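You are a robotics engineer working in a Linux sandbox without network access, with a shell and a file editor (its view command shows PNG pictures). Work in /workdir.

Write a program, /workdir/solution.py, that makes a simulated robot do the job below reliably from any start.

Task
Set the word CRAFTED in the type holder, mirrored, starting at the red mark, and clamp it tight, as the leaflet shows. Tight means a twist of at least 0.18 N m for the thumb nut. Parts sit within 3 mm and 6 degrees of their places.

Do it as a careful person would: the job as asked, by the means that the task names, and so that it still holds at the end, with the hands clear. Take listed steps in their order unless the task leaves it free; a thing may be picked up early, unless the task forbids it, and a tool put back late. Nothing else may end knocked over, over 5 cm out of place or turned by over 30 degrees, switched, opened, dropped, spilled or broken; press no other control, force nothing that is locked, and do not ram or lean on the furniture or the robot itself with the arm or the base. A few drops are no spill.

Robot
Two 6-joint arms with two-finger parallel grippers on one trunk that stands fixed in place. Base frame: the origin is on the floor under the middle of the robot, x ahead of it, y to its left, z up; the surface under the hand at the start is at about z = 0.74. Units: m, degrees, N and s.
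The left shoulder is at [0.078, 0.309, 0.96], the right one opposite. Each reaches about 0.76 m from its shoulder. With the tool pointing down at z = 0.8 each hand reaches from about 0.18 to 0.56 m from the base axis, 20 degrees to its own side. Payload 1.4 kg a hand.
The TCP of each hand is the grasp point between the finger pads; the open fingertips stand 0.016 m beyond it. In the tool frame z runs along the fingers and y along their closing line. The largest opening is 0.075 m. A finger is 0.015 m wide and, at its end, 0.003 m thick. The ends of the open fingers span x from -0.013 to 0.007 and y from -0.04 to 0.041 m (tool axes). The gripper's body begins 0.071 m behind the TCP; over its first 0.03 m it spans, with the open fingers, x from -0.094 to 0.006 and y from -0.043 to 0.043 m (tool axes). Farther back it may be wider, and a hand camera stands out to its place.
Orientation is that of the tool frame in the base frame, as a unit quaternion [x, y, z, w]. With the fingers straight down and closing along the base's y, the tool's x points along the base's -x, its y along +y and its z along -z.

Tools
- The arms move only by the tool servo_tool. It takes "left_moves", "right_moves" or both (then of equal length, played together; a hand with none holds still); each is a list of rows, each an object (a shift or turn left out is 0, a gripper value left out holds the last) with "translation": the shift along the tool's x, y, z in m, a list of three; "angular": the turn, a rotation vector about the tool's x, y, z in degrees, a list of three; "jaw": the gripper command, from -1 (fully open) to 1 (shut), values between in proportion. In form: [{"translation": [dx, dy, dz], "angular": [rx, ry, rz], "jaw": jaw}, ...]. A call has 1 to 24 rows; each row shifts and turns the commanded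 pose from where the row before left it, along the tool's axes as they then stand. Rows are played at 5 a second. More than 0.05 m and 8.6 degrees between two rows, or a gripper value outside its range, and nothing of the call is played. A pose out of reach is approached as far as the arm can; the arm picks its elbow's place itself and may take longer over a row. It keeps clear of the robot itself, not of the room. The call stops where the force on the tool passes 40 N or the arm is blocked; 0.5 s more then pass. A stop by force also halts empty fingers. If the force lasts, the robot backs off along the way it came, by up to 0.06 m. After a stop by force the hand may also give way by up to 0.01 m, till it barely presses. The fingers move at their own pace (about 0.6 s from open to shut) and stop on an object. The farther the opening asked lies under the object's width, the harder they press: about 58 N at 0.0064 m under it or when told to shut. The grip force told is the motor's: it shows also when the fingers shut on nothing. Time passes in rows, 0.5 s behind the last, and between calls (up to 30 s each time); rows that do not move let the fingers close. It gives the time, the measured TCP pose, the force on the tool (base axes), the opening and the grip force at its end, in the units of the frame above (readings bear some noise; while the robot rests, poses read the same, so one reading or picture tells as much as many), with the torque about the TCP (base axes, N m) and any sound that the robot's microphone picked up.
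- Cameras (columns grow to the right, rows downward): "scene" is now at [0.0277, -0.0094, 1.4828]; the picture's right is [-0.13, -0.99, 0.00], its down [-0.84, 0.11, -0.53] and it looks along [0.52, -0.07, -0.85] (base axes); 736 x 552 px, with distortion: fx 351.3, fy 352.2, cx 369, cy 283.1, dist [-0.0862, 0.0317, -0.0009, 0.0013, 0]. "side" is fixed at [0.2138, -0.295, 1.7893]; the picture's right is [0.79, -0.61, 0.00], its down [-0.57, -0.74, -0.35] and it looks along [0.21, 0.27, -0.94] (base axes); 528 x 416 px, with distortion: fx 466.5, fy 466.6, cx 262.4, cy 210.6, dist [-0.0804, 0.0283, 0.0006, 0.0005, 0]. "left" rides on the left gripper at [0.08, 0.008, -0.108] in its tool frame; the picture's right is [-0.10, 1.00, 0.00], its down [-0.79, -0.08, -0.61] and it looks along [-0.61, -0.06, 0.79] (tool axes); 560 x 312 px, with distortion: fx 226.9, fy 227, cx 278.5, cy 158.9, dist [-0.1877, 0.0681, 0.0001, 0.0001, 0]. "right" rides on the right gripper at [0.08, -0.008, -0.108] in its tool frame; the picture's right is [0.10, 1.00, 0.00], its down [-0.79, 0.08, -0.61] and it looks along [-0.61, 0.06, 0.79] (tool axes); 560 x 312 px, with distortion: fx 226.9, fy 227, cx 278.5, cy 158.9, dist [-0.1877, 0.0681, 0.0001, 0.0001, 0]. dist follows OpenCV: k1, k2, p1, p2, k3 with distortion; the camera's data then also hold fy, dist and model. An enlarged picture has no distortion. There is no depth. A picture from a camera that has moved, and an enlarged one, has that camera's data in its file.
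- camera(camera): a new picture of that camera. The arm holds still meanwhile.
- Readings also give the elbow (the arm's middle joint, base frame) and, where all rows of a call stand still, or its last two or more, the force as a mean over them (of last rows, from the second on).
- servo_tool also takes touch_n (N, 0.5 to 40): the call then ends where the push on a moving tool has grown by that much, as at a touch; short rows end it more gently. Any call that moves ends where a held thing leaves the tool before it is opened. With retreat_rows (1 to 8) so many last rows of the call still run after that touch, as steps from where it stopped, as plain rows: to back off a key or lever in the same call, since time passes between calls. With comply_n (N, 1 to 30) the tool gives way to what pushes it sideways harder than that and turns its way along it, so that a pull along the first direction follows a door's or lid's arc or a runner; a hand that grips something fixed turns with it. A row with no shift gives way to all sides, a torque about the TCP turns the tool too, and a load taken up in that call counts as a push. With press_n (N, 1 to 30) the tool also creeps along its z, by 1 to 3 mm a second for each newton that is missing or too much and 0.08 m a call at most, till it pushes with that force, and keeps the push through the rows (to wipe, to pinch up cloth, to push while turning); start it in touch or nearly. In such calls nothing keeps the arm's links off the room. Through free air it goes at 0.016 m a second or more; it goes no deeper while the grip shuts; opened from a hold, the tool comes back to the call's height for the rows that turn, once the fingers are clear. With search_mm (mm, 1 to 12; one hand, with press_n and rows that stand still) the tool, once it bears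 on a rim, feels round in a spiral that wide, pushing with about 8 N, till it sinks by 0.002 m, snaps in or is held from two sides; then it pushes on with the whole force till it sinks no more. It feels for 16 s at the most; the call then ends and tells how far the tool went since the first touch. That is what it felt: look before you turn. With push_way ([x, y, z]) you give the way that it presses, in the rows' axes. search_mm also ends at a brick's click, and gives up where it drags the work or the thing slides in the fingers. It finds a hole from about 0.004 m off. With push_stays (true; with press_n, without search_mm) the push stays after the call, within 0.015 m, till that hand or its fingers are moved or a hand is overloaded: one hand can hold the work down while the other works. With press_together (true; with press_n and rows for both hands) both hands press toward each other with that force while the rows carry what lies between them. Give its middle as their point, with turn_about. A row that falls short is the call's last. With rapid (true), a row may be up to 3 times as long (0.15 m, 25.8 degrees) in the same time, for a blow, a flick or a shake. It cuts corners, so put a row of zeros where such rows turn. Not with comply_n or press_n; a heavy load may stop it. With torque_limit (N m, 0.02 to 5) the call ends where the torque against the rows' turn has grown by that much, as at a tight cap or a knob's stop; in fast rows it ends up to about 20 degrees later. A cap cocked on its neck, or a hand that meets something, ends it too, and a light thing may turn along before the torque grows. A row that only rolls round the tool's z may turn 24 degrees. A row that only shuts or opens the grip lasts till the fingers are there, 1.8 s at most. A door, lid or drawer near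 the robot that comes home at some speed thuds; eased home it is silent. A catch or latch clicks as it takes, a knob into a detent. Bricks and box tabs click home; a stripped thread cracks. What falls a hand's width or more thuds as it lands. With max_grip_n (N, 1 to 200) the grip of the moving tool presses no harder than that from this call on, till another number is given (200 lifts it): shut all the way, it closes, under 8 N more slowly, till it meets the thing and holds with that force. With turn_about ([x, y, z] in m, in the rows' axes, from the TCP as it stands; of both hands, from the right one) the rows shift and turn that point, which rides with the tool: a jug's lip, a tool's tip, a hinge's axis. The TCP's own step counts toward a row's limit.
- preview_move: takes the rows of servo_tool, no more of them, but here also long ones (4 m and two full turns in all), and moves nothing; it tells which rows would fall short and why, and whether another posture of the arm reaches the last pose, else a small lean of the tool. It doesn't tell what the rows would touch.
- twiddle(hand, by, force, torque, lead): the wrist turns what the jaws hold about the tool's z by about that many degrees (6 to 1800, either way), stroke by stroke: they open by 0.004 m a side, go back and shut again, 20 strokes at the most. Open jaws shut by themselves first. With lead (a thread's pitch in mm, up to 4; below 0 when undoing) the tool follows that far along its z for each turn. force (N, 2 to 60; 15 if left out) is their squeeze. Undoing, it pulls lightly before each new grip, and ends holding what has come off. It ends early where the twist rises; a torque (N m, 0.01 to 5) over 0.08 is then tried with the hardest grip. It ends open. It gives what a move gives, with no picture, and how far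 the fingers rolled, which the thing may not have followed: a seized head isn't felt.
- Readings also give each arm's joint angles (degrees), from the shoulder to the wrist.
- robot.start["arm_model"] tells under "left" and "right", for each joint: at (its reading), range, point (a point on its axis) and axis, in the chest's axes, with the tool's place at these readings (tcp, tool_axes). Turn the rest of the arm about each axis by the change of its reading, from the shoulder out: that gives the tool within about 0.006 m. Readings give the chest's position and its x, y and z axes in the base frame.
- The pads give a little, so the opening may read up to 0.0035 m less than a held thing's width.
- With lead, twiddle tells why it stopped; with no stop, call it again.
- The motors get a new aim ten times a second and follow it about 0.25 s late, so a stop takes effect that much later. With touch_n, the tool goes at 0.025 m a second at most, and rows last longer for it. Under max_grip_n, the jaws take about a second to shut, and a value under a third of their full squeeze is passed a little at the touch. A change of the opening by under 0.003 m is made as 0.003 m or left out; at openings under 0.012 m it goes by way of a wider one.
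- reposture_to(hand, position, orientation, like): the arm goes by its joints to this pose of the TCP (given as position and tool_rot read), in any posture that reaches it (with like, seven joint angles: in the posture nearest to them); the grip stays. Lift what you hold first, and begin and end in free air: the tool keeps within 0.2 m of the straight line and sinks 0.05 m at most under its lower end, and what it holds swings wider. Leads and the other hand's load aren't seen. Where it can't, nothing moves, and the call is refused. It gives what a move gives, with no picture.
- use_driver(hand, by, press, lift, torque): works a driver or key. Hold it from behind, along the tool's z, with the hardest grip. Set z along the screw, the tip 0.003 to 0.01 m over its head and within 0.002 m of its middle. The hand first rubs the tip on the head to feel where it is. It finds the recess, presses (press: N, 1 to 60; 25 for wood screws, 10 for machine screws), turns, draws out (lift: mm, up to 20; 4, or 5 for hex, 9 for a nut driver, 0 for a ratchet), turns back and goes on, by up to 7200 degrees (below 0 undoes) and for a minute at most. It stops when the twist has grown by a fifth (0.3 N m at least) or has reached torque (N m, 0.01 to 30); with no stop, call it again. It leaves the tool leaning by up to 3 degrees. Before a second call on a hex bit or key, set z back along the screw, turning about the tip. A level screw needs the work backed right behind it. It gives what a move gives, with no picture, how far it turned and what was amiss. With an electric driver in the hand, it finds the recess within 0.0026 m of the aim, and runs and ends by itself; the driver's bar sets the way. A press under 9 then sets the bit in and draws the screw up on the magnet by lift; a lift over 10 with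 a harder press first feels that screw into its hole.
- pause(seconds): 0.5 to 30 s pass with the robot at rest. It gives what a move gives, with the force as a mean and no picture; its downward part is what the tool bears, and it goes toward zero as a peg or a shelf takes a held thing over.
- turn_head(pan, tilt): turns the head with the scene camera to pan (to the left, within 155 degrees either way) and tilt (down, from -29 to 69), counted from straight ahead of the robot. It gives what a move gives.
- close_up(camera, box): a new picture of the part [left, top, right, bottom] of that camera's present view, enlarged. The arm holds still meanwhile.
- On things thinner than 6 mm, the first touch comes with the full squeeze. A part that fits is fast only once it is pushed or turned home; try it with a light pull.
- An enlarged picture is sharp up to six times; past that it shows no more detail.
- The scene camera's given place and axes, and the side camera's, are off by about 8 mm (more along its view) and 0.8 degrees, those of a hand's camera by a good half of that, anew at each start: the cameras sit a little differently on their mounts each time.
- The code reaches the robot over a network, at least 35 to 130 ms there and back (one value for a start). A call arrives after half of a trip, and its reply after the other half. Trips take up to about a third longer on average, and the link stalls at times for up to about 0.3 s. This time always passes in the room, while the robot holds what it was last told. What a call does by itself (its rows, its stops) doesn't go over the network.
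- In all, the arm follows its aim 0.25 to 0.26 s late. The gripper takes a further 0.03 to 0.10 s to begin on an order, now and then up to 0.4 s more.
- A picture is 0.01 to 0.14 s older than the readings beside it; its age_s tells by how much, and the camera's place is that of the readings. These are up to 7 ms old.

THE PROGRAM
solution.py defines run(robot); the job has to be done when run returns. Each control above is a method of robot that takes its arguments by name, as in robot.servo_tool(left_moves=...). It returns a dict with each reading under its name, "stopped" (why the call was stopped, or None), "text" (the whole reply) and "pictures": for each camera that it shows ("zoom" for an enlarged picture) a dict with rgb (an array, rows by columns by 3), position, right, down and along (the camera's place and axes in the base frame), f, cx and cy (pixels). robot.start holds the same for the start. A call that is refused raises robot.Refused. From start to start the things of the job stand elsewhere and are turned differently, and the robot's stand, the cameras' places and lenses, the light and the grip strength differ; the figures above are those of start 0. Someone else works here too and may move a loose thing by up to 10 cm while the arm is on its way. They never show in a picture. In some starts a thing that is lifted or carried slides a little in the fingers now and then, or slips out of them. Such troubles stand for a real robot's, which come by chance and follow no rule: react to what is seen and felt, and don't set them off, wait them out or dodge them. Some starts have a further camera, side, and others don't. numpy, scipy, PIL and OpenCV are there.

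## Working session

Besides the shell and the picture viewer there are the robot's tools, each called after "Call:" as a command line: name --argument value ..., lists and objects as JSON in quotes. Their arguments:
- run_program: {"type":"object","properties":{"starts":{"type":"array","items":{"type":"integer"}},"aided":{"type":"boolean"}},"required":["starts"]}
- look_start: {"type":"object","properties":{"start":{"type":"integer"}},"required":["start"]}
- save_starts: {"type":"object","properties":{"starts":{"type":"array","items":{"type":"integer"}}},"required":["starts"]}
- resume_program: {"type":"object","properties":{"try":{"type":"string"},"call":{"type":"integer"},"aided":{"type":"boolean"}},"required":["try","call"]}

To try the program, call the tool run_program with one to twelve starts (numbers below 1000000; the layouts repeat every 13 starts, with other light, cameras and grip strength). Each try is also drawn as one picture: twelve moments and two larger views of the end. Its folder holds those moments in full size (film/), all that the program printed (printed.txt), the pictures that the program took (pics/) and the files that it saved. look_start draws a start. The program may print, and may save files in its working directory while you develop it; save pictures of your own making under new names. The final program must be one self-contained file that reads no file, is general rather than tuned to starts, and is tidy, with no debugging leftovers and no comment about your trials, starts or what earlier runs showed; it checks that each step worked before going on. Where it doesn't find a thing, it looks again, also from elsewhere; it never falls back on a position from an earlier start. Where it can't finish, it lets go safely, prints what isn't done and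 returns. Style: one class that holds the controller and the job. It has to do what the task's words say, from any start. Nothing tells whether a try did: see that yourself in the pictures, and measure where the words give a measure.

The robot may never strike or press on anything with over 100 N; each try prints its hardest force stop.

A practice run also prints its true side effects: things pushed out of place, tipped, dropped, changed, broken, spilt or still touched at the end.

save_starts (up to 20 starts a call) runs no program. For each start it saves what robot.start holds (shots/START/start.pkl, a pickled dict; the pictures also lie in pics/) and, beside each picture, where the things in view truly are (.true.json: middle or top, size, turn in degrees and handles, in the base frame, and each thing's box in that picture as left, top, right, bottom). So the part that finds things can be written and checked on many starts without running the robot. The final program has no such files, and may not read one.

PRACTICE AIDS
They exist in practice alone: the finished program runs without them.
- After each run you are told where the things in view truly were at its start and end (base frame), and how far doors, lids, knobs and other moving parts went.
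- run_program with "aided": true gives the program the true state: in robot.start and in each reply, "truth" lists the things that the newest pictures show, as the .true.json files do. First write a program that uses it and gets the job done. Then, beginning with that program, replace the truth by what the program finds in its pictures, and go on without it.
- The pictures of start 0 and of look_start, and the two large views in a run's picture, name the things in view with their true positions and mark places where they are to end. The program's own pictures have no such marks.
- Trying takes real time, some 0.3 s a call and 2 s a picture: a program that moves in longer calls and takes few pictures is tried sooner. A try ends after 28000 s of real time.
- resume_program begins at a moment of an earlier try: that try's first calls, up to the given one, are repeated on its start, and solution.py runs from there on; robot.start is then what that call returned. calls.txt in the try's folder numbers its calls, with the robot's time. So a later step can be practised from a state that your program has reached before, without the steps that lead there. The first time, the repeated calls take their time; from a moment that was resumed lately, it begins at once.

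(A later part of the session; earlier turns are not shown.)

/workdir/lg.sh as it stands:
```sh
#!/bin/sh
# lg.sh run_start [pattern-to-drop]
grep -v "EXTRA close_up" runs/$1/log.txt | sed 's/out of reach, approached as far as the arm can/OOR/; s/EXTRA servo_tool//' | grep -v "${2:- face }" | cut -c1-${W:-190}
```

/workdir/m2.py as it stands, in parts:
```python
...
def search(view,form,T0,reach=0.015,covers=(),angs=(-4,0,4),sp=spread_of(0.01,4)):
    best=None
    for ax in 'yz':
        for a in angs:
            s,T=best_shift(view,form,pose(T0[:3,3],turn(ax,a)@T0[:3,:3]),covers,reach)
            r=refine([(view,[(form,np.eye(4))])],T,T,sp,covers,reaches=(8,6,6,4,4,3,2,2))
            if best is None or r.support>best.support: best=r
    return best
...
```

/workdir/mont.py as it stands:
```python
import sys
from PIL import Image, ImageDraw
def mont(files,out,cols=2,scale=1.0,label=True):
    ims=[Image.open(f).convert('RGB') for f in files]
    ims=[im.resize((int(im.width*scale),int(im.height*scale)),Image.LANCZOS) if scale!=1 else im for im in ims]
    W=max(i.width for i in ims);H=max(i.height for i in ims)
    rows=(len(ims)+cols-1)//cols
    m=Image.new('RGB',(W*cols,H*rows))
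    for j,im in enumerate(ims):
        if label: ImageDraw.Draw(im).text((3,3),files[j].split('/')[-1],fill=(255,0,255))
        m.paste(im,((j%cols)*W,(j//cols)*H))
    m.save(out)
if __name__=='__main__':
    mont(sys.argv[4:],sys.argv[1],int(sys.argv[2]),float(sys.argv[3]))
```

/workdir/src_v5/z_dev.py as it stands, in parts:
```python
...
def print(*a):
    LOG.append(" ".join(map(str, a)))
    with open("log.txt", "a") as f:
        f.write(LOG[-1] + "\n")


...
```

Call:
run_program --starts '[43,44,45,46,47,48,49,50]' --aided true

```text
start 43: the program ran to its end; ended at 2115 s after 1019 calls; force stops 0; side effects: none; picture: runs/045_start43/film.png
truly, at the start (base frame, m): type holder middle [0.491, -0.081, 0.758], turned -81.0 degrees; brass letter c middle [0.542, 0.257, 0.761], turned 5.0 degrees; brass letter r middle [0.611, 0.257, 0.761], turned 131.0 degrees; brass letter a middle [0.412, 0.043, 0.755], turned 125.0 degrees; brass letter f middle [0.603, -0.04, 0.755], turned -104.0 degrees; brass letter t middle [0.531, 0.102, 0.761], turned 159.0 degrees; brass letter e middle [0.419, 0.133, 0.755], turned -124.0 degrees; brass letter d middle [0.653, 0.156, 0.748], turned 146.0 degrees; blank spacer middle [0.707, -0.307, 0.752], turned 170.0 degrees; clamp plate middle [0.575, -0.365, 0.756], turned -99.0 degrees; thumb nut middle [0.507, -0.349, 0.751], turned 81.0 degrees; thumb nut middle [0.414, -0.254, 0.745], turned 33.0 degrees; brass letter p middle [0.499, 0.157, 0.761], turned 92.0 degrees; brass letter g middle [0.552, 0.16, 0.761], turned -91.0 degrees; letter board middle [0.552, 0.16, 0.743], turned -87.0 degrees; clamp plate board middle [0.541, -0.36, 0.747], turned -99.0 degrees
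truly, at the end (base frame, m): type holder middle [0.491, -0.081, 0.758], turned -81.0 degrees; brass letter c middle [0.499, -0.131, 0.765], turned -81.0 degrees; brass letter r middle [0.497, -0.116, 0.765], turned -81.0 degrees; brass letter a middle [0.494, -0.1, 0.765], turned -81.0 degrees; brass letter f middle [0.492, -0.086, 0.765], turned -81.0 degrees; brass letter t middle [0.49, -0.073, 0.765], turned -81.0 degrees; brass letter e middle [0.488, -0.06, 0.765], turned -81.0 degrees; brass letter d middle [0.486, -0.046, 0.765], turned -81.0 degrees; blank spacer middle [0.484, -0.032, 0.762], turned -79.0 degrees; clamp plate middle [0.491, -0.081, 0.764], turned -81.0 degrees; thumb nut middle [0.477, 0.015, 0.771], turned -12.0 degrees; thumb nut middle [0.507, -0.177, 0.771], turned -60.0 degrees; yellow duster middle [0.541, 0.434, 0.75], its own corners [[0.682, 0.357, 0.741], [0.617, 0.542, 0.741], [0.438, 0.536, 0.743], [0.431, 0.359, 0.741]], 58% lying open; clamp plate board middle [0.541, -0.36, 0.747], turned -99.0 degrees
cpu 318; setbacks 0:  []

start 44: the program ran to its end; ended at 2538 s after 1108 calls; force stops 0; side effects: none; picture: runs/045_start44/film.png
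truly, at the start (base frame, m): type holder middle [0.512, -0.127, 0.758], turned -93.0 degrees; brass letter c middle [0.569, 0.169, 0.761], turned 167.0 degrees; brass letter r middle [0.648, 0.185, 0.755], turned 142.0 degrees; brass letter a middle [0.421, -0.073, 0.755], turned -94.0 degrees; brass letter f middle [0.598, 0.062, 0.761], turned -22.0 degrees; brass letter t middle [0.541, 0.028, 0.761], turned -80.0 degrees; brass letter e middle [0.437, 0.169, 0.746], turned -5.0 degrees; brass letter d middle [0.65, 0.005, 0.755], turned 57.0 degrees; blank spacer middle [0.712, -0.459, 0.752], turned 90.0 degrees; clamp plate middle [0.572, -0.387, 0.756], turned -89.0 degrees; thumb nut middle [0.502, -0.383, 0.751], turned 91.0 degrees; thumb nut middle [0.439, -0.204, 0.745], turned 155.0 degrees; yellow duster middle [0.541, 0.384, 0.75], its own corners [[0.682, 0.307, 0.741], [0.617, 0.492, 0.741], [0.438, 0.486, 0.743], [0.431, 0.309, 0.741]], 58% lying open; clamp plate board middle [0.537, -0.387, 0.747], turned -89.0 degrees; brass letter p middle [0.479, 0.116, 0.761], turned 87.0 degrees; brass letter g middle [0.532, 0.115, 0.761], turned -96.0 degrees
truly, at the end (base frame, m): type holder middle [0.512, -0.128, 0.758], turned -93.0 degrees; brass letter c middle [0.511, -0.178, 0.765], turned -93.0 degrees; brass letter r middle [0.512, -0.163, 0.765], turned -93.0 degrees; brass letter a middle [0.512, -0.147, 0.765], turned -93.0 degrees; brass letter f middle [0.513, -0.133, 0.765], turned -93.0 degrees; brass letter t middle [0.514, -0.12, 0.765], turned -93.0 degrees; brass letter e middle [0.515, -0.106, 0.765], turned -93.0 degrees; brass letter d middle [0.515, -0.092, 0.765], turned -93.0 degrees; blank spacer middle [0.516, -0.078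, 0.762], turned -93.0 degrees; clamp plate middle [0.514, -0.127, 0.764], turned 87.0 degrees; thumb nut middle [0.519, -0.031, 0.771], turned -8.0 degrees; thumb nut middle [0.508, -0.224, 0.771], turned 53.0 degrees; clamp plate board middle [0.541, -0.388, 0.747], turned -88.0 degrees; yellow duster middle [0.541, 0.384, 0.75], its own corners [[0.682, 0.307, 0.741], [0.617, 0.492, 0.741], [0.438, 0.486, 0.743], [0.431, 0.309, 0.741]], 58% lying open
cpu 487; setbacks 4: the R isn't where it was x1; something stops the hand above the D x1; no hand can get at the D x1; the right arm stopped in row 7 (right hand): the held thing left the tool; the commanded pose is now the measured one x1 []

start 45: the program ran to its end; ended at 2457 s after 1198 calls; force stops 0; side effects: none; picture: runs/045_start45/film.png
truly, at the start (base frame, m): type holder middle [0.519, -0.082, 0.758], turned -92.0 degrees; brass letter c middle [0.563, 0.3, 0.761], turned 112.0 degrees; brass letter r middle [0.661, 0.253, 0.755], turned -94.0 degrees; brass letter a middle [0.474, 0.161, 0.761], turned 75.0 degrees; brass letter f middle [0.66, 0.039, 0.755], turned -86.0 degrees; brass letter t middle [0.514, 0.072, 0.747], turned -155.0 degrees; brass letter e middle [0.475, 0.239, 0.761], turned -8.0 degrees; brass letter d middle [0.727, 0.156, 0.755], turned 89.0 degrees; blank spacer middle [0.647, -0.258, 0.752], turned -128.0 degrees; clamp plate middle [0.575, -0.335, 0.756], turned -90.0 degrees; thumb nut middle [0.505, -0.33, 0.751], turned 90.0 degrees; thumb nut middle [0.448, -0.133, 0.745], turned 18.0 degrees; yellow duster middle [0.541, 0.434, 0.75], its own corners [[0.682, 0.357, 0.741], [0.617, 0.542, 0.741], [0.438, 0.536, 0.743], [0.431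, 0.359, 0.741]], 58% lying open; clamp plate board middle [0.54, -0.335, 0.747], turned -90.0 degrees; brass letter p middle [0.493, 0.195, 0.761], turned 93.0 degrees; brass letter g middle [0.546, 0.199, 0.761], turned -90.0 degrees
truly, at the end (base frame, m): type holder middle [0.519, -0.082, 0.758], turned -93.0 degrees; brass letter c middle [0.518, -0.133, 0.765], turned -93.0 degrees; brass letter r middle [0.518, -0.118, 0.765], turned -93.0 degrees; brass letter a middle [0.519, -0.102, 0.765], turned -93.0 degrees; brass letter f middle [0.52, -0.087, 0.765], turned -93.0 degrees; brass letter t middle [0.52, -0.074, 0.765], turned -93.0 degrees; brass letter e middle [0.521, -0.061, 0.765], turned -93.0 degrees; brass letter d middle [0.522, -0.046, 0.765], turned -93.0 degrees; blank spacer middle [0.522, -0.032, 0.762], turned -93.0 degrees; clamp plate middle [0.519, -0.082, 0.764], turned 87.0 degrees; thumb nut middle [0.524, 0.015, 0.771], turned 20.0 degrees; thumb nut middle [0.516, -0.179, 0.771], turned -80.0 degrees; yellow duster middle [0.541, 0.434, 0.75], its own corners [[0.682, 0.357, 0.741], [0.617, 0.542, 0.741], [0.438, 0.536, 0.743], [0.431, 0.359, 0.741]], 58% lying open; clamp plate board middle [0.537, -0.335, 0.747], turned -90.0 degrees; brass letter p middle [0.494, 0.195, 0.761], turned 93.0 degrees
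cpu 296; setbacks 1: the plate doesn't go over the studs x1 []

start 46: the program ran to its end; ended at 2231 s after 1120 calls; force stops 0; side effects: none; picture: runs/045_start46/film.png
truly, at the start (base frame, m): type holder middle [0.515, -0.08, 0.758], turned -90.0 degrees; brass letter c middle [0.528, 0.25, 0.761], turned -97.0 degrees; brass letter r middle [0.655, 0.205, 0.755], turned -101.0 degrees; brass letter a middle [0.437, 0.16, 0.761], turned -122.0 degrees; brass letter f middle [0.651, 0.059, 0.755], turned 175.0 degrees; brass letter t middle [0.514, 0.057, 0.749], turned -174.0 degrees; brass letter e middle [0.476, 0.261, 0.761], turned -106.0 degrees; brass letter d middle [0.719, 0.174, 0.755], turned 164.0 degrees; blank spacer middle [0.668, -0.253, 0.752], turned -176.0 degrees; clamp plate middle [0.572, -0.346, 0.756], turned -92.0 degrees; thumb nut middle [0.502, -0.339, 0.751], turned 88.0 degrees; thumb nut middle [0.412, -0.198, 0.745], turned -27.0 degrees; clamp plate board middle [0.537, -0.345, 0.747], turned -92.0 degrees; yellow duster middle [0.541, 0.434, 0.75], its own corners [[0.682, 0.357, 0.741], [0.617, 0.542, 0.741], [0.438, 0.536, 0.743], [0.431, 0.359, 0.741]], 58% lying open; brass letter p middle [0.464, 0.2, 0.761], turned 77.0 degrees; brass letter g middle [0.516, 0.189, 0.761], turned -106.0 degrees
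truly, at the end (base frame, m): type holder middle [0.515, -0.08, 0.758], turned -90.0 degrees; brass letter c middle [0.516, -0.131, 0.765], turned -90.0 degrees; brass letter r middle [0.516, -0.116, 0.765], turned -90.0 degrees; brass letter a middle [0.516, -0.1, 0.765], turned -90.0 degrees; brass letter f middle [0.516, -0.085, 0.765], turned -90.0 degrees; brass letter t middle [0.516, -0.072, 0.765], turned -90.0 degrees; brass letter e middle [0.516, -0.059, 0.765], turned -90.0 degrees; brass letter d middle [0.516, -0.044, 0.765], turned -90.0 degrees; blank spacer middle [0.516, -0.029, 0.762], turned -90.0 degrees; clamp plate middle [0.516, -0.08, 0.764], turned 90.0 degrees; thumb nut middle [0.516, 0.017, 0.771], turned 15.0 degrees; thumb nut middle [0.516, -0.177, 0.771], turned -120.0 degrees; yellow duster middle [0.541, 0.434, 0.75], its own corners [[0.682, 0.357, 0.741], [0.617, 0.542, 0.741], [0.438, 0.536, 0.743], [0.431, 0.359, 0.741]], 58% lying open; clamp plate board middle [0.537, -0.345, 0.747], turned -92.0 degrees; brass letter p middle [0.464, 0.2, 0.761], turned 77.0 degrees
cpu 264; setbacks 0:  []

start 47: the program ran to its end; ended at 1198 s after 538 calls; force stops 0; side effects: none; picture: runs/045_start47/film.png
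truly, at the start (base frame, m): type holder middle [0.536, 0.023, 0.758], turned -94.0 degrees; brass letter c middle [0.521, 0.315, 0.761], turned -39.0 degrees; brass letter r middle [0.654, 0.286, 0.748], turned -173.0 degrees; brass letter a middle [0.422, 0.146, 0.755], turned 36.0 degrees; brass letter f middle [0.6, 0.166, 0.761], turned -113.0 degrees; brass letter t middle [0.54, 0.203, 0.761], turned 89.0 degrees; brass letter e middle [0.403, 0.275, 0.755], turned -11.0 degrees; brass letter d middle [0.603, 0.241, 0.761], turned -1.0 degrees; blank spacer middle [0.45, -0.101, 0.752], turned -166.0 degrees; clamp plate middle [0.574, -0.256, 0.756], turned -85.0 degrees; thumb nut middle [0.504, -0.258, 0.751], turned 95.0 degrees; thumb nut middle [0.365, -0.126, 0.745], turned -15.0 degrees; clamp plate board middle [0.539, -0.26, 0.747], turned -85.0 degrees; yellow duster middle [0.541, 0.534, 0.75], its own corners [[0.682, 0.457, 0.741], [0.616, 0.642, 0.741], [0.437, 0.636, 0.743], [0.431, 0.46, 0.741]], 58% lying open; brass letter p middle [0.487, 0.265, 0.761], turned 89.0 degrees; brass letter g middle [0.54, 0.265, 0.761], turned -94.0 degrees
truly, at the end (base frame, m): type holder middle [0.536, 0.023, 0.758], turned -94.0 degrees; brass letter c middle [0.533, -0.028, 0.765], turned -94.0 degrees; brass letter r middle [0.534, -0.013, 0.765], turned -94.0 degrees; brass letter a middle [0.535, 0.003, 0.765], turned -94.0 degrees; brass letter f middle [0.536, 0.018, 0.765], turned -94.0 degrees; brass letter t middle [0.537, 0.031, 0.765], turned -94.0 degrees; brass letter e middle [0.538, 0.044, 0.765], turned -94.0 degrees; brass letter d middle [0.539, 0.059, 0.765], turned -94.0 degrees; blank spacer middle [0.54, 0.073, 0.763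], turned 87.0 degrees; clamp plate middle [0.587, 0.024, 0.742], turned -94.0 degrees; thumb nut middle [0.504, -0.258, 0.751], turned 95.0 degrees; thumb nut middle [0.365, -0.126, 0.745], turned -15.0 degrees; brass letter p middle [0.487, 0.265, 0.761], turned 89.0 degrees; yellow duster middle [0.541, 0.534, 0.75], its own corners [[0.682, 0.457, 0.741], [0.616, 0.642, 0.741], [0.437, 0.636, 0.743], [0.431, 0.46, 0.741]], 58% lying open; brass letter g middle [0.54, 0.265, 0.761], turned -94.0 degrees; letter board middle [0.54, 0.265, 0.743], turned -90.0 degrees
cpu 153; setbacks 11: something stops the hand above the T x1; the right arm stopped in row 12 (right hand): the held thing left the tool; the commanded pose is now the measured one x1; the grip on the plate is wrong x1; no hand can get at the plate x8 ['Not done: put the plate on, put a nut on, put a nut on, tighten a nut, tighten a nut, tighten a nut']

start 48: the program ran to its end; ended at 2299 s after 1081 calls; force stops 0; side effects: none; picture: runs/045_start48/film.png
truly, at the start (base frame, m): type holder middle [0.54, 0.021, 0.758], turned -95.0 degrees; brass letter c middle [0.56, 0.361, 0.761], turned -160.0 degrees; brass letter r middle [0.587, 0.305, 0.761], turned -1.0 degrees; brass letter a middle [0.433, 0.191, 0.749], turned 104.0 degrees; brass letter f middle [0.657, 0.091, 0.755], turned -5.0 degrees; brass letter t middle [0.558, 0.184, 0.761], turned -137.0 degrees; brass letter e middle [0.383, 0.306, 0.755], turned -84.0 degrees; brass letter d middle [0.597, 0.269, 0.761], turned -85.0 degrees; blank spacer middle [0.428, -0.262, 0.752], turned 44.0 degrees; clamp plate middle [0.577, -0.25, 0.756], turned -89.0 degrees; thumb nut middle [0.506, -0.246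, 0.751], turned 91.0 degrees; thumb nut middle [0.337, -0.111, 0.745], turned -145.0 degrees; clamp plate board middle [0.542, -0.25, 0.747], turned -89.0 degrees; yellow duster middle [0.541, 0.534, 0.75], its own corners [[0.682, 0.457, 0.741], [0.616, 0.642, 0.741], [0.437, 0.636, 0.743], [0.431, 0.46, 0.741]], 58% lying open; brass letter p middle [0.491, 0.269, 0.761], turned 89.0 degrees; brass letter g middle [0.544, 0.269, 0.761], turned -94.0 degrees
truly, at the end (base frame, m): type holder middle [0.54, 0.021, 0.758], turned -94.0 degrees; brass letter c middle [0.537, -0.03, 0.765], turned -94.0 degrees; brass letter r middle [0.538, -0.015, 0.765], turned -94.0 degrees; brass letter a middle [0.539, 0.001, 0.765], turned -94.0 degrees; brass letter f middle [0.54, 0.016, 0.765], turned -94.0 degrees; brass letter t middle [0.541, 0.029, 0.765], turned -94.0 degrees; brass letter e middle [0.542, 0.042, 0.765], turned -94.0 degrees; brass letter d middle [0.543, 0.056, 0.765], turned -94.0 degrees; blank spacer middle [0.545, 0.071, 0.763], turned -93.0 degrees; clamp plate middle [0.54, 0.02, 0.764], turned -95.0 degrees; thumb nut middle [0.533, -0.076, 0.771], turned 1.0 degrees; thumb nut middle [0.548, 0.118, 0.771], turned 116.0 degrees; brass letter p middle [0.491, 0.269, 0.761], turned 89.0 degrees; yellow duster middle [0.541, 0.534, 0.75], its own corners [[0.682, 0.457, 0.741], [0.616, 0.642, 0.741], [0.437, 0.636, 0.743], [0.431, 0.46, 0.741]], 58% lying open; brass letter g middle [0.544, 0.269, 0.761], turned -94.0 degrees; letter board middle [0.544, 0.269, 0.743], turned -90.0 degrees
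cpu 269; setbacks 1: the left arm stopped in row 5 (left hand): the held thing left the tool; the commanded pose is now the measured one x1 []

start 49: the program ran to its end; ended at 2169 s after 1132 calls; force stops 0; side effects: none; picture: runs/045_start49/film.png
truly, at the start (base frame, m): type holder middle [0.497, -0.175, 0.758], turned -90.0 degrees; brass letter c middle [0.559, 0.162, 0.761], turned 116.0 degrees; brass letter r middle [0.661, 0.156, 0.749], turned -80.0 degrees; brass letter a middle [0.432, 0.029, 0.755], turned 78.0 degrees; brass letter f middle [0.596, -0.149, 0.755], turned -6.0 degrees; brass letter t middle [0.556, -0.013, 0.761], turned -50.0 degrees; brass letter e middle [0.43, 0.158, 0.755], turned 171.0 degrees; brass letter d middle [0.67, 0.042, 0.755], turned 103.0 degrees; blank spacer middle [0.637, -0.294, 0.752], turned -154.0 degrees; clamp plate middle [0.575, -0.435, 0.756], turned -90.0 degrees; thumb nut middle [0.505, -0.43, 0.751], turned 90.0 degrees; thumb nut middle [0.403, -0.258, 0.745], turned -64.0 degrees; yellow duster middle [0.541, 0.334, 0.75], its own corners [[0.682, 0.257, 0.741], [0.616, 0.442, 0.741], [0.437, 0.436, 0.743], [0.431, 0.26, 0.741]], 58% lying open; clamp plate board middle [0.54, -0.435, 0.747], turned -90.0 degrees; brass letter p middle [0.487, 0.065, 0.761], turned 89.0 degrees; brass letter g middle [0.54, 0.065, 0.761], turned -94.0 degrees
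truly, at the end (base frame, m): type holder middle [0.497, -0.175, 0.758], turned -90.0 degrees; brass letter c middle [0.498, -0.226, 0.765], turned -90.0 degrees; brass letter r middle [0.498, -0.211, 0.765], turned -90.0 degrees; brass letter a middle [0.498, -0.195, 0.765], turned -90.0 degrees; brass letter f middle [0.498, -0.18, 0.765], turned -90.0 degrees; brass letter t middle [0.498, -0.167, 0.765], turned -90.0 degrees; brass letter e middle [0.498, -0.153, 0.765], turned -90.0 degrees; brass letter d middle [0.498, -0.139, 0.765], turned -90.0 degrees; blank spacer middle [0.498, -0.125, 0.762], turned -90.0 degrees; clamp plate middle [0.498, -0.175, 0.764], turned 90.0 degrees; thumb nut middle [0.498, -0.078, 0.771], turned -6.0 degrees; thumb nut middle [0.498, -0.272, 0.771], turned -164.0 degrees; clamp plate board middle [0.541, -0.436, 0.747], turned -90.0 degrees; yellow duster middle [0.541, 0.334, 0.75], its own corners [[0.682, 0.257, 0.741], [0.616, 0.442, 0.741], [0.437, 0.436, 0.743], [0.431, 0.26, 0.741]], 58% lying open
cpu 236; setbacks 2: something stops the hand above the D x1; the D isn't where it was x1 []

start 50: the program ran to its end; ended at 2929 s after 1135 calls; force stops 0; side effects: none; picture: runs/045_start50/film.png
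truly, at the start (base frame, m): type holder middle [0.48, -0.08, 0.758], turned -83.0 degrees; brass letter c middle [0.553, 0.305, 0.747], turned 80.0 degrees; brass letter r middle [0.557, 0.229, 0.761], turned 34.0 degrees; brass letter a middle [0.483, 0.109, 0.761], turned -159.0 degrees; brass letter f middle [0.562, -0.041, 0.755], turned 2.0 degrees; brass letter t middle [0.519, 0.112, 0.761], turned 87.0 degrees; brass letter e middle [0.47, 0.238, 0.761], turned -96.0 degrees; brass letter d middle [0.67, 0.194, 0.755], turned -157.0 degrees; blank spacer middle [0.56, 0.047, 0.752], turned 92.0 degrees; clamp plate middle [0.575, -0.335, 0.756], turned -90.0 degrees; thumb nut middle [0.505, -0.33, 0.751], turned 90.0 degrees; thumb nut middle [0.4, -0.211, 0.745], turned 131.0 degrees; clamp plate board middle [0.54, -0.335, 0.747], turned -90.0 degrees; yellow duster middle [0.541, 0.434, 0.75], its own corners [[0.682, 0.357, 0.741], [0.617, 0.542, 0.741], [0.438, 0.536, 0.743], [0.431, 0.359, 0.741]], 58% lying open; brass letter p middle [0.468, 0.176, 0.761], turned 87.0 degrees; brass letter g middle [0.521, 0.174, 0.761], turned -96.0 degrees
truly, at the end (base frame, m): type holder middle [0.48, -0.08, 0.758], turned -83.0 degrees; brass letter c middle [0.487, -0.13, 0.765], turned -83.0 degrees; brass letter r middle [0.486, -0.116, 0.765], turned -83.0 degrees; brass letter a middle [0.484, -0.099, 0.765], turned -83.0 degrees; brass letter f middle [0.482, -0.085, 0.765], turned -83.0 degrees; brass letter t middle [0.48, -0.072, 0.765], turned -83.0 degrees; brass letter e middle [0.479, -0.058, 0.765], turned -83.0 degrees; brass letter d middle [0.477, -0.044, 0.765], turned -83.0 degrees; blank spacer middle [0.476, -0.03, 0.762],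 turned 97.0 degrees; clamp plate middle [0.482, -0.081, 0.764], turned -83.0 degrees; thumb nut middle [0.47, 0.016, 0.771], turned -3.0 degrees; thumb nut middle [0.493, -0.176, 0.771], turned 33.0 degrees; yellow duster middle [0.541, 0.434, 0.75], its own corners [[0.682, 0.357, 0.741], [0.617, 0.542, 0.741], [0.438, 0.536, 0.743], [0.431, 0.359, 0.741]], 58% lying open; clamp plate board middle [0.54, -0.335, 0.747], turned -90.0 degrees; brass letter p middle [0.468, 0.176, 0.761], turned 87.0 degrees
cpu 796; setbacks 1: the plate doesn't go over the studs x1 []
```

```bash
cd /workdir; W=170 ./lg.sh 045_start47 | tail -52 | head -36; ls runs/045_start47/*.jpg | tail -22 | xargs -n1 basename | tr '\n' ' '
```

```text
[395 t855] lowered -0.0007
[404 t867] row D 0.78 -0.4 -0.3
[404 t867] row spacer 0.35 -1.2 -1.9
[404 t867] survey 7 []
[404 t867] advance spacer upright left direct [-53.0, 67.0, 50.0, 47.0, 33.0, -63.0]
[410 t884] take spacer [-1.1  0.2 -0.3]
[423 t917] line_up spacer [ 0.5  0.8 34.2  0.4  0.2  0.2]
[427 t929] line_up spacer [-0.2  0.7 15.3  0.5 -0.1 -0. ]
[428 t932] lowered 0.0003
[438 t947] row spacer 0.69 -1.0 -0.0
[438 t947] survey 6 []
[438 t947] advance plate upright right direct [-2.0, 75.0, 35.0, 75.0, 36.0, -102.0]
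[445 t967] take plate [-2.6  0.2  0.3]
[450 t982] take plate [ 2.3  1.  -0.1]
[453 t990] take plate [ 0.7 -0.2  0.2]
[462 t1009] held plate ok 0.72 [ 0.3  0.4  2.5 -1.6 -0.1  1.2]
[462 t1009] line_up plate [-2.  -1.  15.  -2.2  0.1  0. ]
[465 t1018] line_up plate [ 0.7  0.5 18.4 -0.7 -0.1 -0.4]
[468 t1027] line_up plate [ 0.2 -0.3 15.7 -0.3  0.1  0.2]
[470 t1030] lowered 0.0085 [-0.8  1.   9.9 -5.4 -0.7  0.4]
[475 t1046] STOP servo_tool stopped in row 12 (right hand): the held thing left the tool; the commanded pose is now the measured one
Looking again, as the right arm stopped in row 12 (right hand): the held thing left the tool; the commanded pose is now the measured one.
[483 t1056] plate 0.218 0.49 0.781 2.1
[483 t1056] survey 6 [('unknown', 'u', 0.0)]
[487 t1084] plate 0.178 0.65 0.778 1.4
[505 t1122] advance plate upright left direct [-25.0, 63.0, 52.0, 49.0, -30.0, 64.0]
[510 t1134] look l plate ok 0.54 270 item [ 0.2 -1.9 -6.9  2.1  3.7 -1.2] tool [ 1.3  2.3  4.3 -0.2 -0.4  0.4]
[512 t1139] look l plate ok 0.48 312 item [ 0.5  0.8 -0.1  0.4 -1.6 -0.1] tool [-0.6 -0.7 -0.1 -0.   0.1 -0. ]
[512 t1139] take plate [-1.8 -1.5 -0.4]
[514 t1144] look l plate ok 0.48 311 item [ 0.2  0.1 -0.1  0.2 -0.5  0. ] tool [-0.1 -0.1  0.  -0.   0.  -0. ]
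[514 t1144] take plate [ 0.1 -0.1 -0.3]
[515 t1148] opening 0.0154 0.038 0.038
Looking again, as the grip on the plate is wrong.
[523 t1158] plate 0.218 0.59 0.74 0.0
[523 t1158] survey 6 []
Looking again, as no hand can get at the plate.
v0459_held_plate.jpg v0459_look_holder.jpg v0462_held_plate.jpg v0462_look_holder.jpg v0465_held_plate.jpg v0465_look_holder.jpg v0468_held_plate.jpg v0468_look_holder.jpg v0470_held_plate.jpg v0470_look_holder.jpg v0483_survey.jpg v0510_look_plate.jpg v0512_look_plate.jpg v0514_look_plate.jpg v0523_survey.jpg v0525_survey.jpg v0527_survey.jpg v0529_survey.jpg v0531_survey.jpg v0533_survey.jpg v0535_survey.jpg v0537_survey.jpg 
```

```bash
cd /workdir && for s in 45 50; do W=120 ./lg.sh 045_start$s | sed -n '/advance plate/,/advance nut/p' | grep -v " row \| plate 0\.\|stud" | head -48; done
```

```text
[455 t928] advance plate upright right direct [-2.0, 71.0, 41.0, 69.0, -19.0, 88.0]
[460 t940] take plate [-0.1 -0.2 -1.8]
[465 t955] take plate [ 1.2 -0.2  1.1]
[478 t992] line_up plate [ 1.2 -2.6 18.   0.  -0.1  0.1]
[480 t997] line_up plate [ 0.4  0.6 20.5 -0.4  0.   0.1]
[483 t1006] line_up plate [-0.   1.  14.8 -0.7 -0.1  0.1]
[490 t1029] line_up plate [-1.2  2.4 18.6  0.7  0.5  0.1]
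[494 t1041] line_up plate [-0.8  0.2 14.7  0.   0.  -0.1]
[496 t1045] lowered 0.0113 [-1.5  2.2 11.6 -0.1  0.3 -0.5]
[500 t1054] line_up plate [-0.4  0.2 13.5  0.2 -0.1  0.4]
[504 t1066] line_up plate [ 0.7 -0.2 13.1 -0.2  0.3 -0.1]
[506 t1069] lowered 0.0108 [-0.6  2.3 11.4  0.2  0.3 -0.4]
[509 t1075] line_up plate [ 0.  -0.7 12.7  0.  -0.2  0.2]
[512 t1084] line_up plate [-0.4 -0.4 15.6 -0.   0.1 -0.3]
[514 t1087] lowered 0.0052 [-0.7 -0.1  4.1 -0.3 -0.7 -0.4]
[522 t1111] line_up plate [ 0.3 -0.5 14.2 -0.1 -0.2  0.1]
[524 t1114] lowered 0.0043 [-0.8 -0.4  4.2 -0.6  0.1 -0. ]
[529 t1128] line_up plate [ 0.5  1.2 14.9  0.4 -0.1  0.1]
[532 t1136] line_up plate [ 0.4  0.6 15.8  0.   0.1 -0. ]
[534 t1140] lowered 0.0041 [-0.6 -0.3  4.3 -0.5  0.3 -0.1]
[538 t1149] line_up plate [-0.2  0.4 16.2  0.4  0.2  0.2]
[542 t1162] line_up plate [-0.9  0.2 14.1 -0.3  0.4  0.1]
[544 t1165] lowered 0.01 [-1.1  1.9 11.3 -0.   0.2 -0.6]
[560 t1196] survey 6 []
[560 t1196] advance plate upright right direct [-4.0, 69.0, 45.0, 66.0, -14.0, 86.0]
[567 t1215] take plate [-3.   0.4 -1.4]
[569 t1219] take plate [-0.8  0.7  0.6]
[582 t1257] line_up plate [-0.4  2.2 22.3  0.4  0.3 -0.3]
[584 t1262] line_up plate [ 0.4 -1.5 17.3 -0.5 -0.1 -0.1]
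[591 t1285] line_up plate [ 0.3 -0.7 12.7 -0.5  0.1  0.1]
[595 t1297] line_up plate [ 0.1 -0.2 14.6  0.1 -0.  -0.1]
[597 t1301] lowered 0.0109 [-0.6  2.3 11.8  0.5  0.1 -0.2]
[605 t1324] line_up plate [-0.7 -0.1 14.9  0.1  0.5  0.2]
[607 t1328] lowered 0.0111 [-1.4  1.3 11.5  0.2  0.1 -0. ]
[613 t1344] line_up plate [-0.1  0.5 14.6 -0.1 -0.1  0. ]
[615 t1348] lowered 0.0106 [-0.8  2.1 11.7  0.4  0.1 -0.2]
[618 t1354] line_up plate [-1.1  0.2 14.4  0.1 -0.  -0. ]
[620 t1358] line_up plate [ 0.6 -0.8 13.5 -0.  -0.2 -0.1]
[622 t1362] lowered 0.0012 [-0.4 -0.2  1.6 -0.2  0.1 -0.3]
[630 t1373] survey 5 []
[630 t1373] advance nut upright right direct [23.0, 43.0, 97.0, 26.0, -3.0, 13.0]
[437 t968] advance plate upright right direct [-5.0, 65.0, 51.0, 61.0, 18.0, -97.0]
[446 t995] take plate [-1.4 -0.1 -2.1]
[448 t999] take plate [ 0.9 -0.1  1.4]
[454 t1018] take plate [ 0.5 -0.2  0.7]
[462 t1042] line_up plate [ 0.6 -0.5 18.4 -1.3 -0.2  0.2]
[465 t1059] line_up plate [ 0.4 -0.2 15.2 -0.1  0.1  0. ]
[467 t1071] lowered 0.0086 [ 0.6  1.1 10.6 -0.2 -0.  -0.6]
[471 t1088] line_up plate [-1.4  0.3 13.8 -0.3  2.2  0.4]
[478 t1119] line_up plate [ 0.1  1.2 16.5  0.7  0.3 -0.2]
[480 t1132] line_up plate [-0.2 -0.4 14.  -0.4 -0.   0.1]
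[482 t1144] lowered 0.0096 [-0.4  2.5 10.8 -0.4 -0.3 -0.5]
[490 t1177] line_up plate [ 0.3 -1.2 12.2 -0.3 -0.3  0.6]
[493 t1193] line_up plate [-0.1 -0.  14.7 -0.4 -0.  -0.5]
[495 t1205] lowered 0.009 [ 1.1 -0.2 10.5 -0.3 -0.1 -0.8]
[503 t1237] line_up plate [-0.1  0.7 13.4  0.4  0.  -0.1]
[505 t1248] lowered 0.0092 [-0.1  2.4 10.7  0.3 -0.4 -0.4]
[511 t1273] line_up plate [ 0.6 -0.3 11.8 -0.6 -0.2 -0. ]
[513 t1285] lowered 0.0084 [ 1.2 -0.5 10.3 -0.5 -0.4 -0.1]
[519 t1310] line_up plate [-0.2  0.4 13.4  0.3 -0.  -0.1]
[521 t1322] lowered 0.0085 [ 0.7 -0.4 10.3  0.4 -0.1 -0.2]
[536 t1353] survey 6 []
[536 t1353] advance plate upright right direct [-5.0, 65.0, 51.0, 61.0, 17.0, -97.0]
[544 t1376] take plate [ 0.7 -1.2 -2.3]
[548 t1388] take plate [0.8 0.7 2.6]
[555 t1410] take plate [-0.7  1.4 -1.7]
[558 t1417] take plate [0.3 0.1 1.3]
[564 t1429] look r holder ok 0.57 725 item [ 0.1 -0.1  0.1 -0.   0.   0.2] tool [-0.3  0.4 -2.3  0.1 -0.3 -0.2]
[569 t1454] line_up plate [ 1.4 -0.2 21.2 -0.9 -0.   0.8]
[571 t1468] line_up plate [-0.2  0.5 15.3  0.4 -0.  -0.2]
[573 t1481] look r holder ok 0.58 742 item [-0.1 -0.1 -0.1 -0.  -0.  -0. ] tool [0.3 0.2 1.1 0.  0.  0. ]
[573 t1481] lowered 0.0113 [-0.4  1.7 12.6  0.3  1.2 -0.5]
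[578 t1503] line_up plate [-0.   0.7 14.4  0.4  0.7 -0.3]
[583 t1529] line_up plate [ 0.7 -0.2 13.6 -0.  -0.3 -0.1]
[585 t1541] lowered 0.0088 [ 1.2  0.6 10.6  0.2  0.  -0.6]
[590 t1564] line_up plate [-0.  -1.  12.8 -0.2 -0.   0.4]
[595 t1590] line_up plate [ 0.6 -0.4 13.2 -0.7 -0.2 -0.1]
[597 t1602] lowered 0.0088 [ 1.4 -0.5 10.6 -0.6  0.  -0.3]
[604 t1632] line_up plate [-0.6  0.3 13.8 -0.2 -0.2 -0.1]
[606 t1645] lowered 0.0088 [ 0.6 -0.5 10.6 -0.3  0.1 -0.2]
[610 t1665] line_up plate [-0.  -0.4 13.4 -0.2 -0.1  0.1]
[612 t1677] lowered 0.0089 [ 0.8 -0.1 10.4 -0.3  0.1 -0.1]
[616 t1694] line_up plate [-0.4  0.4 13.  -0.  -0.2 -0.1]
[618 t1706] lowered -0.0001 [-0.6 -0.3  0.6 -1.  -0.3  0. ]
[626 t1726] survey 5 []
[626 t1726] advance nut upright right direct [14.0, 29.0, 124.0, 9.0, 3.0, -5.0]
```

```bash
cd /workdir && cat > t21.py <<'EOF'
import glob,re,sys,numpy as np
np.set_printoptions(precision=2,suppress=True,linewidth=170)
def nums(l): return [float(x) for x in re.findall(r'-?\d+\.\d*(?:e-?\d+)?',l)]
S=[];F=[]
for d in sorted(sum([glob.glob(f'runs/{r}_*') for r in sys.argv[1:]],[])):
    L=open(d+'/log.txt').read().split('\n'); lu=None;n=0
    for l in L:
        if 'advance plate' in l: q=nums(l[l.rindex('['):]); arm=l.split()[5][0]
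        if 'line_up plate' in l: lu=nums(l[l.rindex('['):])
        if re.search(r'\] lowered \S+ \[',l):
            left=float(l.split()[3]); o=nums(l[l.rindex('['):]); n+=1
            (S if o[2]<6 else F).append(lu+o+[np.sign(q[5])])
            if o[2]<6: print(d[5:],arm,n,np.array(q)[[2,4,5]],np.array(lu),left,np.array(o))
S,F=np.array(S),np.array(F)
for s in (1,-1): print(s,'seated',S[S[:,-1]==s].mean(0),S[S[:,-1]==s].std(0)[6:],'\n  failed',(F[:,-1]==s).sum(),F[F[:,-1]==s].mean(0))
EOF
python3 t21.py 026 027 033 037 045; python3 mont.py /tmp/m.png 2 1.4 runs/045_start50/v0612_held_plate.jpg runs/045_start50/v0612_look_holder.jpg runs/045_start47/v0470_held_plate.jpg runs/045_start47/v0512_look_plate.jpg && echo ok
```

```text
026_start13 r 1 [ 49. -14.  86.] [ 0.  -0.  13.9 -0.4 -0.   0. ] 0.0019 [-0.6  0.6  2.1 -0.8  0.1 -0. ]
026_start14 r 1 [ 48. -14.  85.] [ 0.1 -0.8 12.8 -0.4 -0.4  0. ] 0.0007 [-0.7 -0.3  1.2 -0.4 -0.  -0.1]
026_start15 r 1 [ 38.  31. -91.] [-0.7  0.5 17.2  0.3  0.3 -0.1] 0.0017 [-0.9  0.2  1.8 -0.7  0.3 -0.6]
026_start16 r 2 [ 49. -18.  77.] [-0.1 -0.7 14.1 -0.2 -0.  -0.1] 0.0008 [-0.8  0.1  1.2 -0.7 -0.6 -0.5]
026_start17 r 1 [ 50.  15. -88.] [ 0.3  0.4 16.7  0.3  0.  -0. ] 0.0019 [ 0.4 -0.1  3.  -0.4 -0.2 -0.2]
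026_start18 r 3 [ 58. -16.  81.] [-0.6  0.3 13.2  0.  -0.3  0.2] 0.0005 [-0.5 -0.4  1.6 -0.8 -0.1 -0. ]
026_start19 r 2 [ 42. -19.  88.] [ 0.1  0.1 13.6 -0.2  0.1 -0.1] 0.0002 [-0.3  0.4  0.6 -0.2  0.1 -0.1]
026_start20 r 1 [ 49. -12.  88.] [ 0.3 -0.6 14.5 -0.3 -0.4 -0.1] 0.0019 [-0.5  0.3  2.2 -1.1  0.1 -0.4]
026_start23 r 2 [ 50. -18.  76.] [-0.5  0.4 16.1  0.3  0.1  0. ] 0.002 [-0.7  0.1  3.3 -0.   0.  -0.2]
027_start21 r 1 [  45.   35. -102.] [-0.4 -0.6 12.9 -0.1  0.1  0.1] 0.0014 [-1.4  0.5  1.3 -0.  -0.1 -0.1]
027_start24 r 1 [ 54. -12.  83.] [-0.2 -0.5 11.9 -0.2 -0.4 -0.1] 0.0008 [-0.4  0.2  1.2 -0.5 -0.4  0.1]
027_start25 r 1 [ 50. -18.  85.] [ 0.4  0.7 15.2 -0.1  0.1  0. ] 0.0011 [ 0.4 -0.3  1.3 -0.8 -0.1 -0.3]
027_start26 r 2 [ 49. -15.  85.] [ 0.4  0.7 14.7  0.1 -0.1 -0. ] 0.0039 [-0.6 -0.1  4.2 -0.7  0.1 -0.3]
027_start27 r 3 [ 55. -14.  81.] [ 0.5 -0.1 14.6 -0.3 -0.4 -0.2] -0.0003 [-0.5 -0.1  0.7 -0.9 -0.3 -0.2]
027_start28 r 1 [ 38.  36. -88.] [-0.5 -0.4 14.6 -0.9  0.1  0.2] 0.0017 [-0.7  0.8  2.4 -1.2  0.1 -0.1]
027_start29 r 1 [ 48. -19.  75.] [ 0.   0.3 13.6 -0.1 -0.1 -0.2] -0.0002 [-1.3 -0.1  0.1 -0.9  1.  -0.3]
033_start30 r 2 [ 52. -14.  93.] [-0.4  0.6 15.8  0.2  0.  -0. ] 0.0002 [-0.2 -0.2  1.2 -0.7 -0.2 -0. ]
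033_start33 r 1 [ 50. -12.  88.] [ 0.   0.1 14.4 -0.8 -0.2  0.2] 0.0011 [ 0.6 -0.6  1.6 -1.3 -0.4  0.1]
033_start34 r 1 [  48.   36. -102.] [ 0.2  0.1 14.4  0.1  0.1 -0.2] 0.0031 [-0.4  0.2  3.4 -0.8  0.4 -0.5]
033_start35 r 2 [ 44.  35. -94.] [-0.2  0.6 15.5  0.1  0.2 -0. ] 0.0024 [-0.8  0.7  3.1 -0.8  0.  -0.2]
037_start36 r 2 [ 47. -14.  75.] [ 0.1  0.1 11.9  0.3 -0.1  0.2] 0.0031 [ 0.3 -0.6  4.  -0.5 -0.2  0.1]
037_start37 r 1 [ 49.  18. -97.] [-0.4 -0.1 15.  -0.  -0.1 -0. ] 0.0007 [-0.3 -0.3  0.  -0.7  0.  -0.1]
037_start38 r 2 [ 48. -18.  85.] [-0.1  0.4 15.7  0.   0.  -0.2] 0.0021 [-0.8 -0.   2.3 -0.7  0.3 -0.1]
037_start39 r 2 [ 49. -15.  86.] [ 0.  -0.4 11.2  0.  -0.3  0.2] -0.0028 [ 0.2 -0.1 -2.5 -0.7 -0.2 -0. ]
037_start40 r 1 [ 48. -14.  85.] [-0.2 -0.1 14.1 -0.1  0.   0.3] 0.0008 [-0.1 -0.6  1.2 -0.6 -0.  -0. ]
037_start41 r 1 [ 48.  31. -90.] [ 0.3 -0.5 12.3 -0.1 -0.   0.1] 0.0028 [ 0.4 -0.1  3.8 -0.6 -0.  -0.3]
037_start42 r 2 [ 46. -18.  77.] [ 0.2 -0.5 11.2 -0.2 -0.2  0.1] 0.0002 [-0.2 -0.7  1.  -0.7 -0.1 -0. ]
045_start43 r 2 [ 51.  16. -88.] [-0.   0.4 14.4  0.2 -0.2  0.1] 0.0024 [-0.2 -0.2  3.7  0.  -0.1  0.2]
045_start44 r 1 [ 58. -17.  81.] [ 0.2  0.3 13.9 -0.1  0.   0.2] 0.0026 [ 0.  -0.4  4.4 -0.5  0.4 -0. ]
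045_start45 r 3 [ 41. -19.  88.] [-0.4 -0.4 15.6 -0.   0.1 -0.3] 0.0052 [-0.7 -0.1  4.1 -0.3 -0.7 -0.4]
045_start45 r 4 [ 41. -19.  88.] [ 0.3 -0.5 14.2 -0.1 -0.2  0.1] 0.0043 [-0.8 -0.4  4.2 -0.6  0.1 -0. ]
045_start45 r 5 [ 41. -19.  88.] [ 0.4  0.6 15.8  0.   0.1 -0. ] 0.0041 [-0.6 -0.3  4.3 -0.5  0.3 -0.1]
045_start45 r 10 [ 45. -14.  86.] [ 0.6 -0.8 13.5 -0.  -0.2 -0.1] 0.0012 [-0.4 -0.2  1.6 -0.2  0.1 -0.3]
045_start46 r 3 [ 49. -13.  88.] [-0.8 -0.2 16.7  0.2  0.2  0.2] -0.0013 [-1.   0.  -1.5 -0.9 -0.1 -0.4]
045_start48 r 2 [ 42.  35. -94.] [ 0.1 -0.  14.   0.1  0.3 -0.1] 0.0015 [ 0.4  0.1  3.9 -0.6  0.1 -0.2]
045_start49 r 1 [ 51. -19.  76.] [-0.4  0.2 14.8 -0.1  0.2 -0.1] 0.0011 [-0.4 -0.5  1.9 -0.5  0.2  0. ]
045_start50 r 12 [ 51.  17. -97.] [-0.4  0.4 13.  -0.  -0.2 -0.1] -0.0001 [-0.6 -0.3  0.6 -1.  -0.3  0. ]
1 seated [-0.   -0.03 14.12 -0.1  -0.09  0.01 -0.41 -0.17  1.83 -0.63 -0.02 -0.13  1.  ] [0.43 0.32 1.7  0.28 0.33 0.17 0.  ] 
  failed 21 [-0.1   0.16 14.37 -0.1   0.01  0.02 -0.64  1.73 11.52  0.06  0.04 -0.32  1.  ]
-1 seated [-0.15  0.07 14.55 -0.    0.05  0.   -0.37  0.14  2.45 -0.62  0.02 -0.19 -1.  ] [0.56 0.37 1.29 0.35 0.19 0.21 0.  ] 
  failed 15 [ 0.1  -0.   13.91 -0.12  0.01 -0.05  0.18  0.93 10.87 -0.38  0.03 -0.31 -1.  ]
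ok
```

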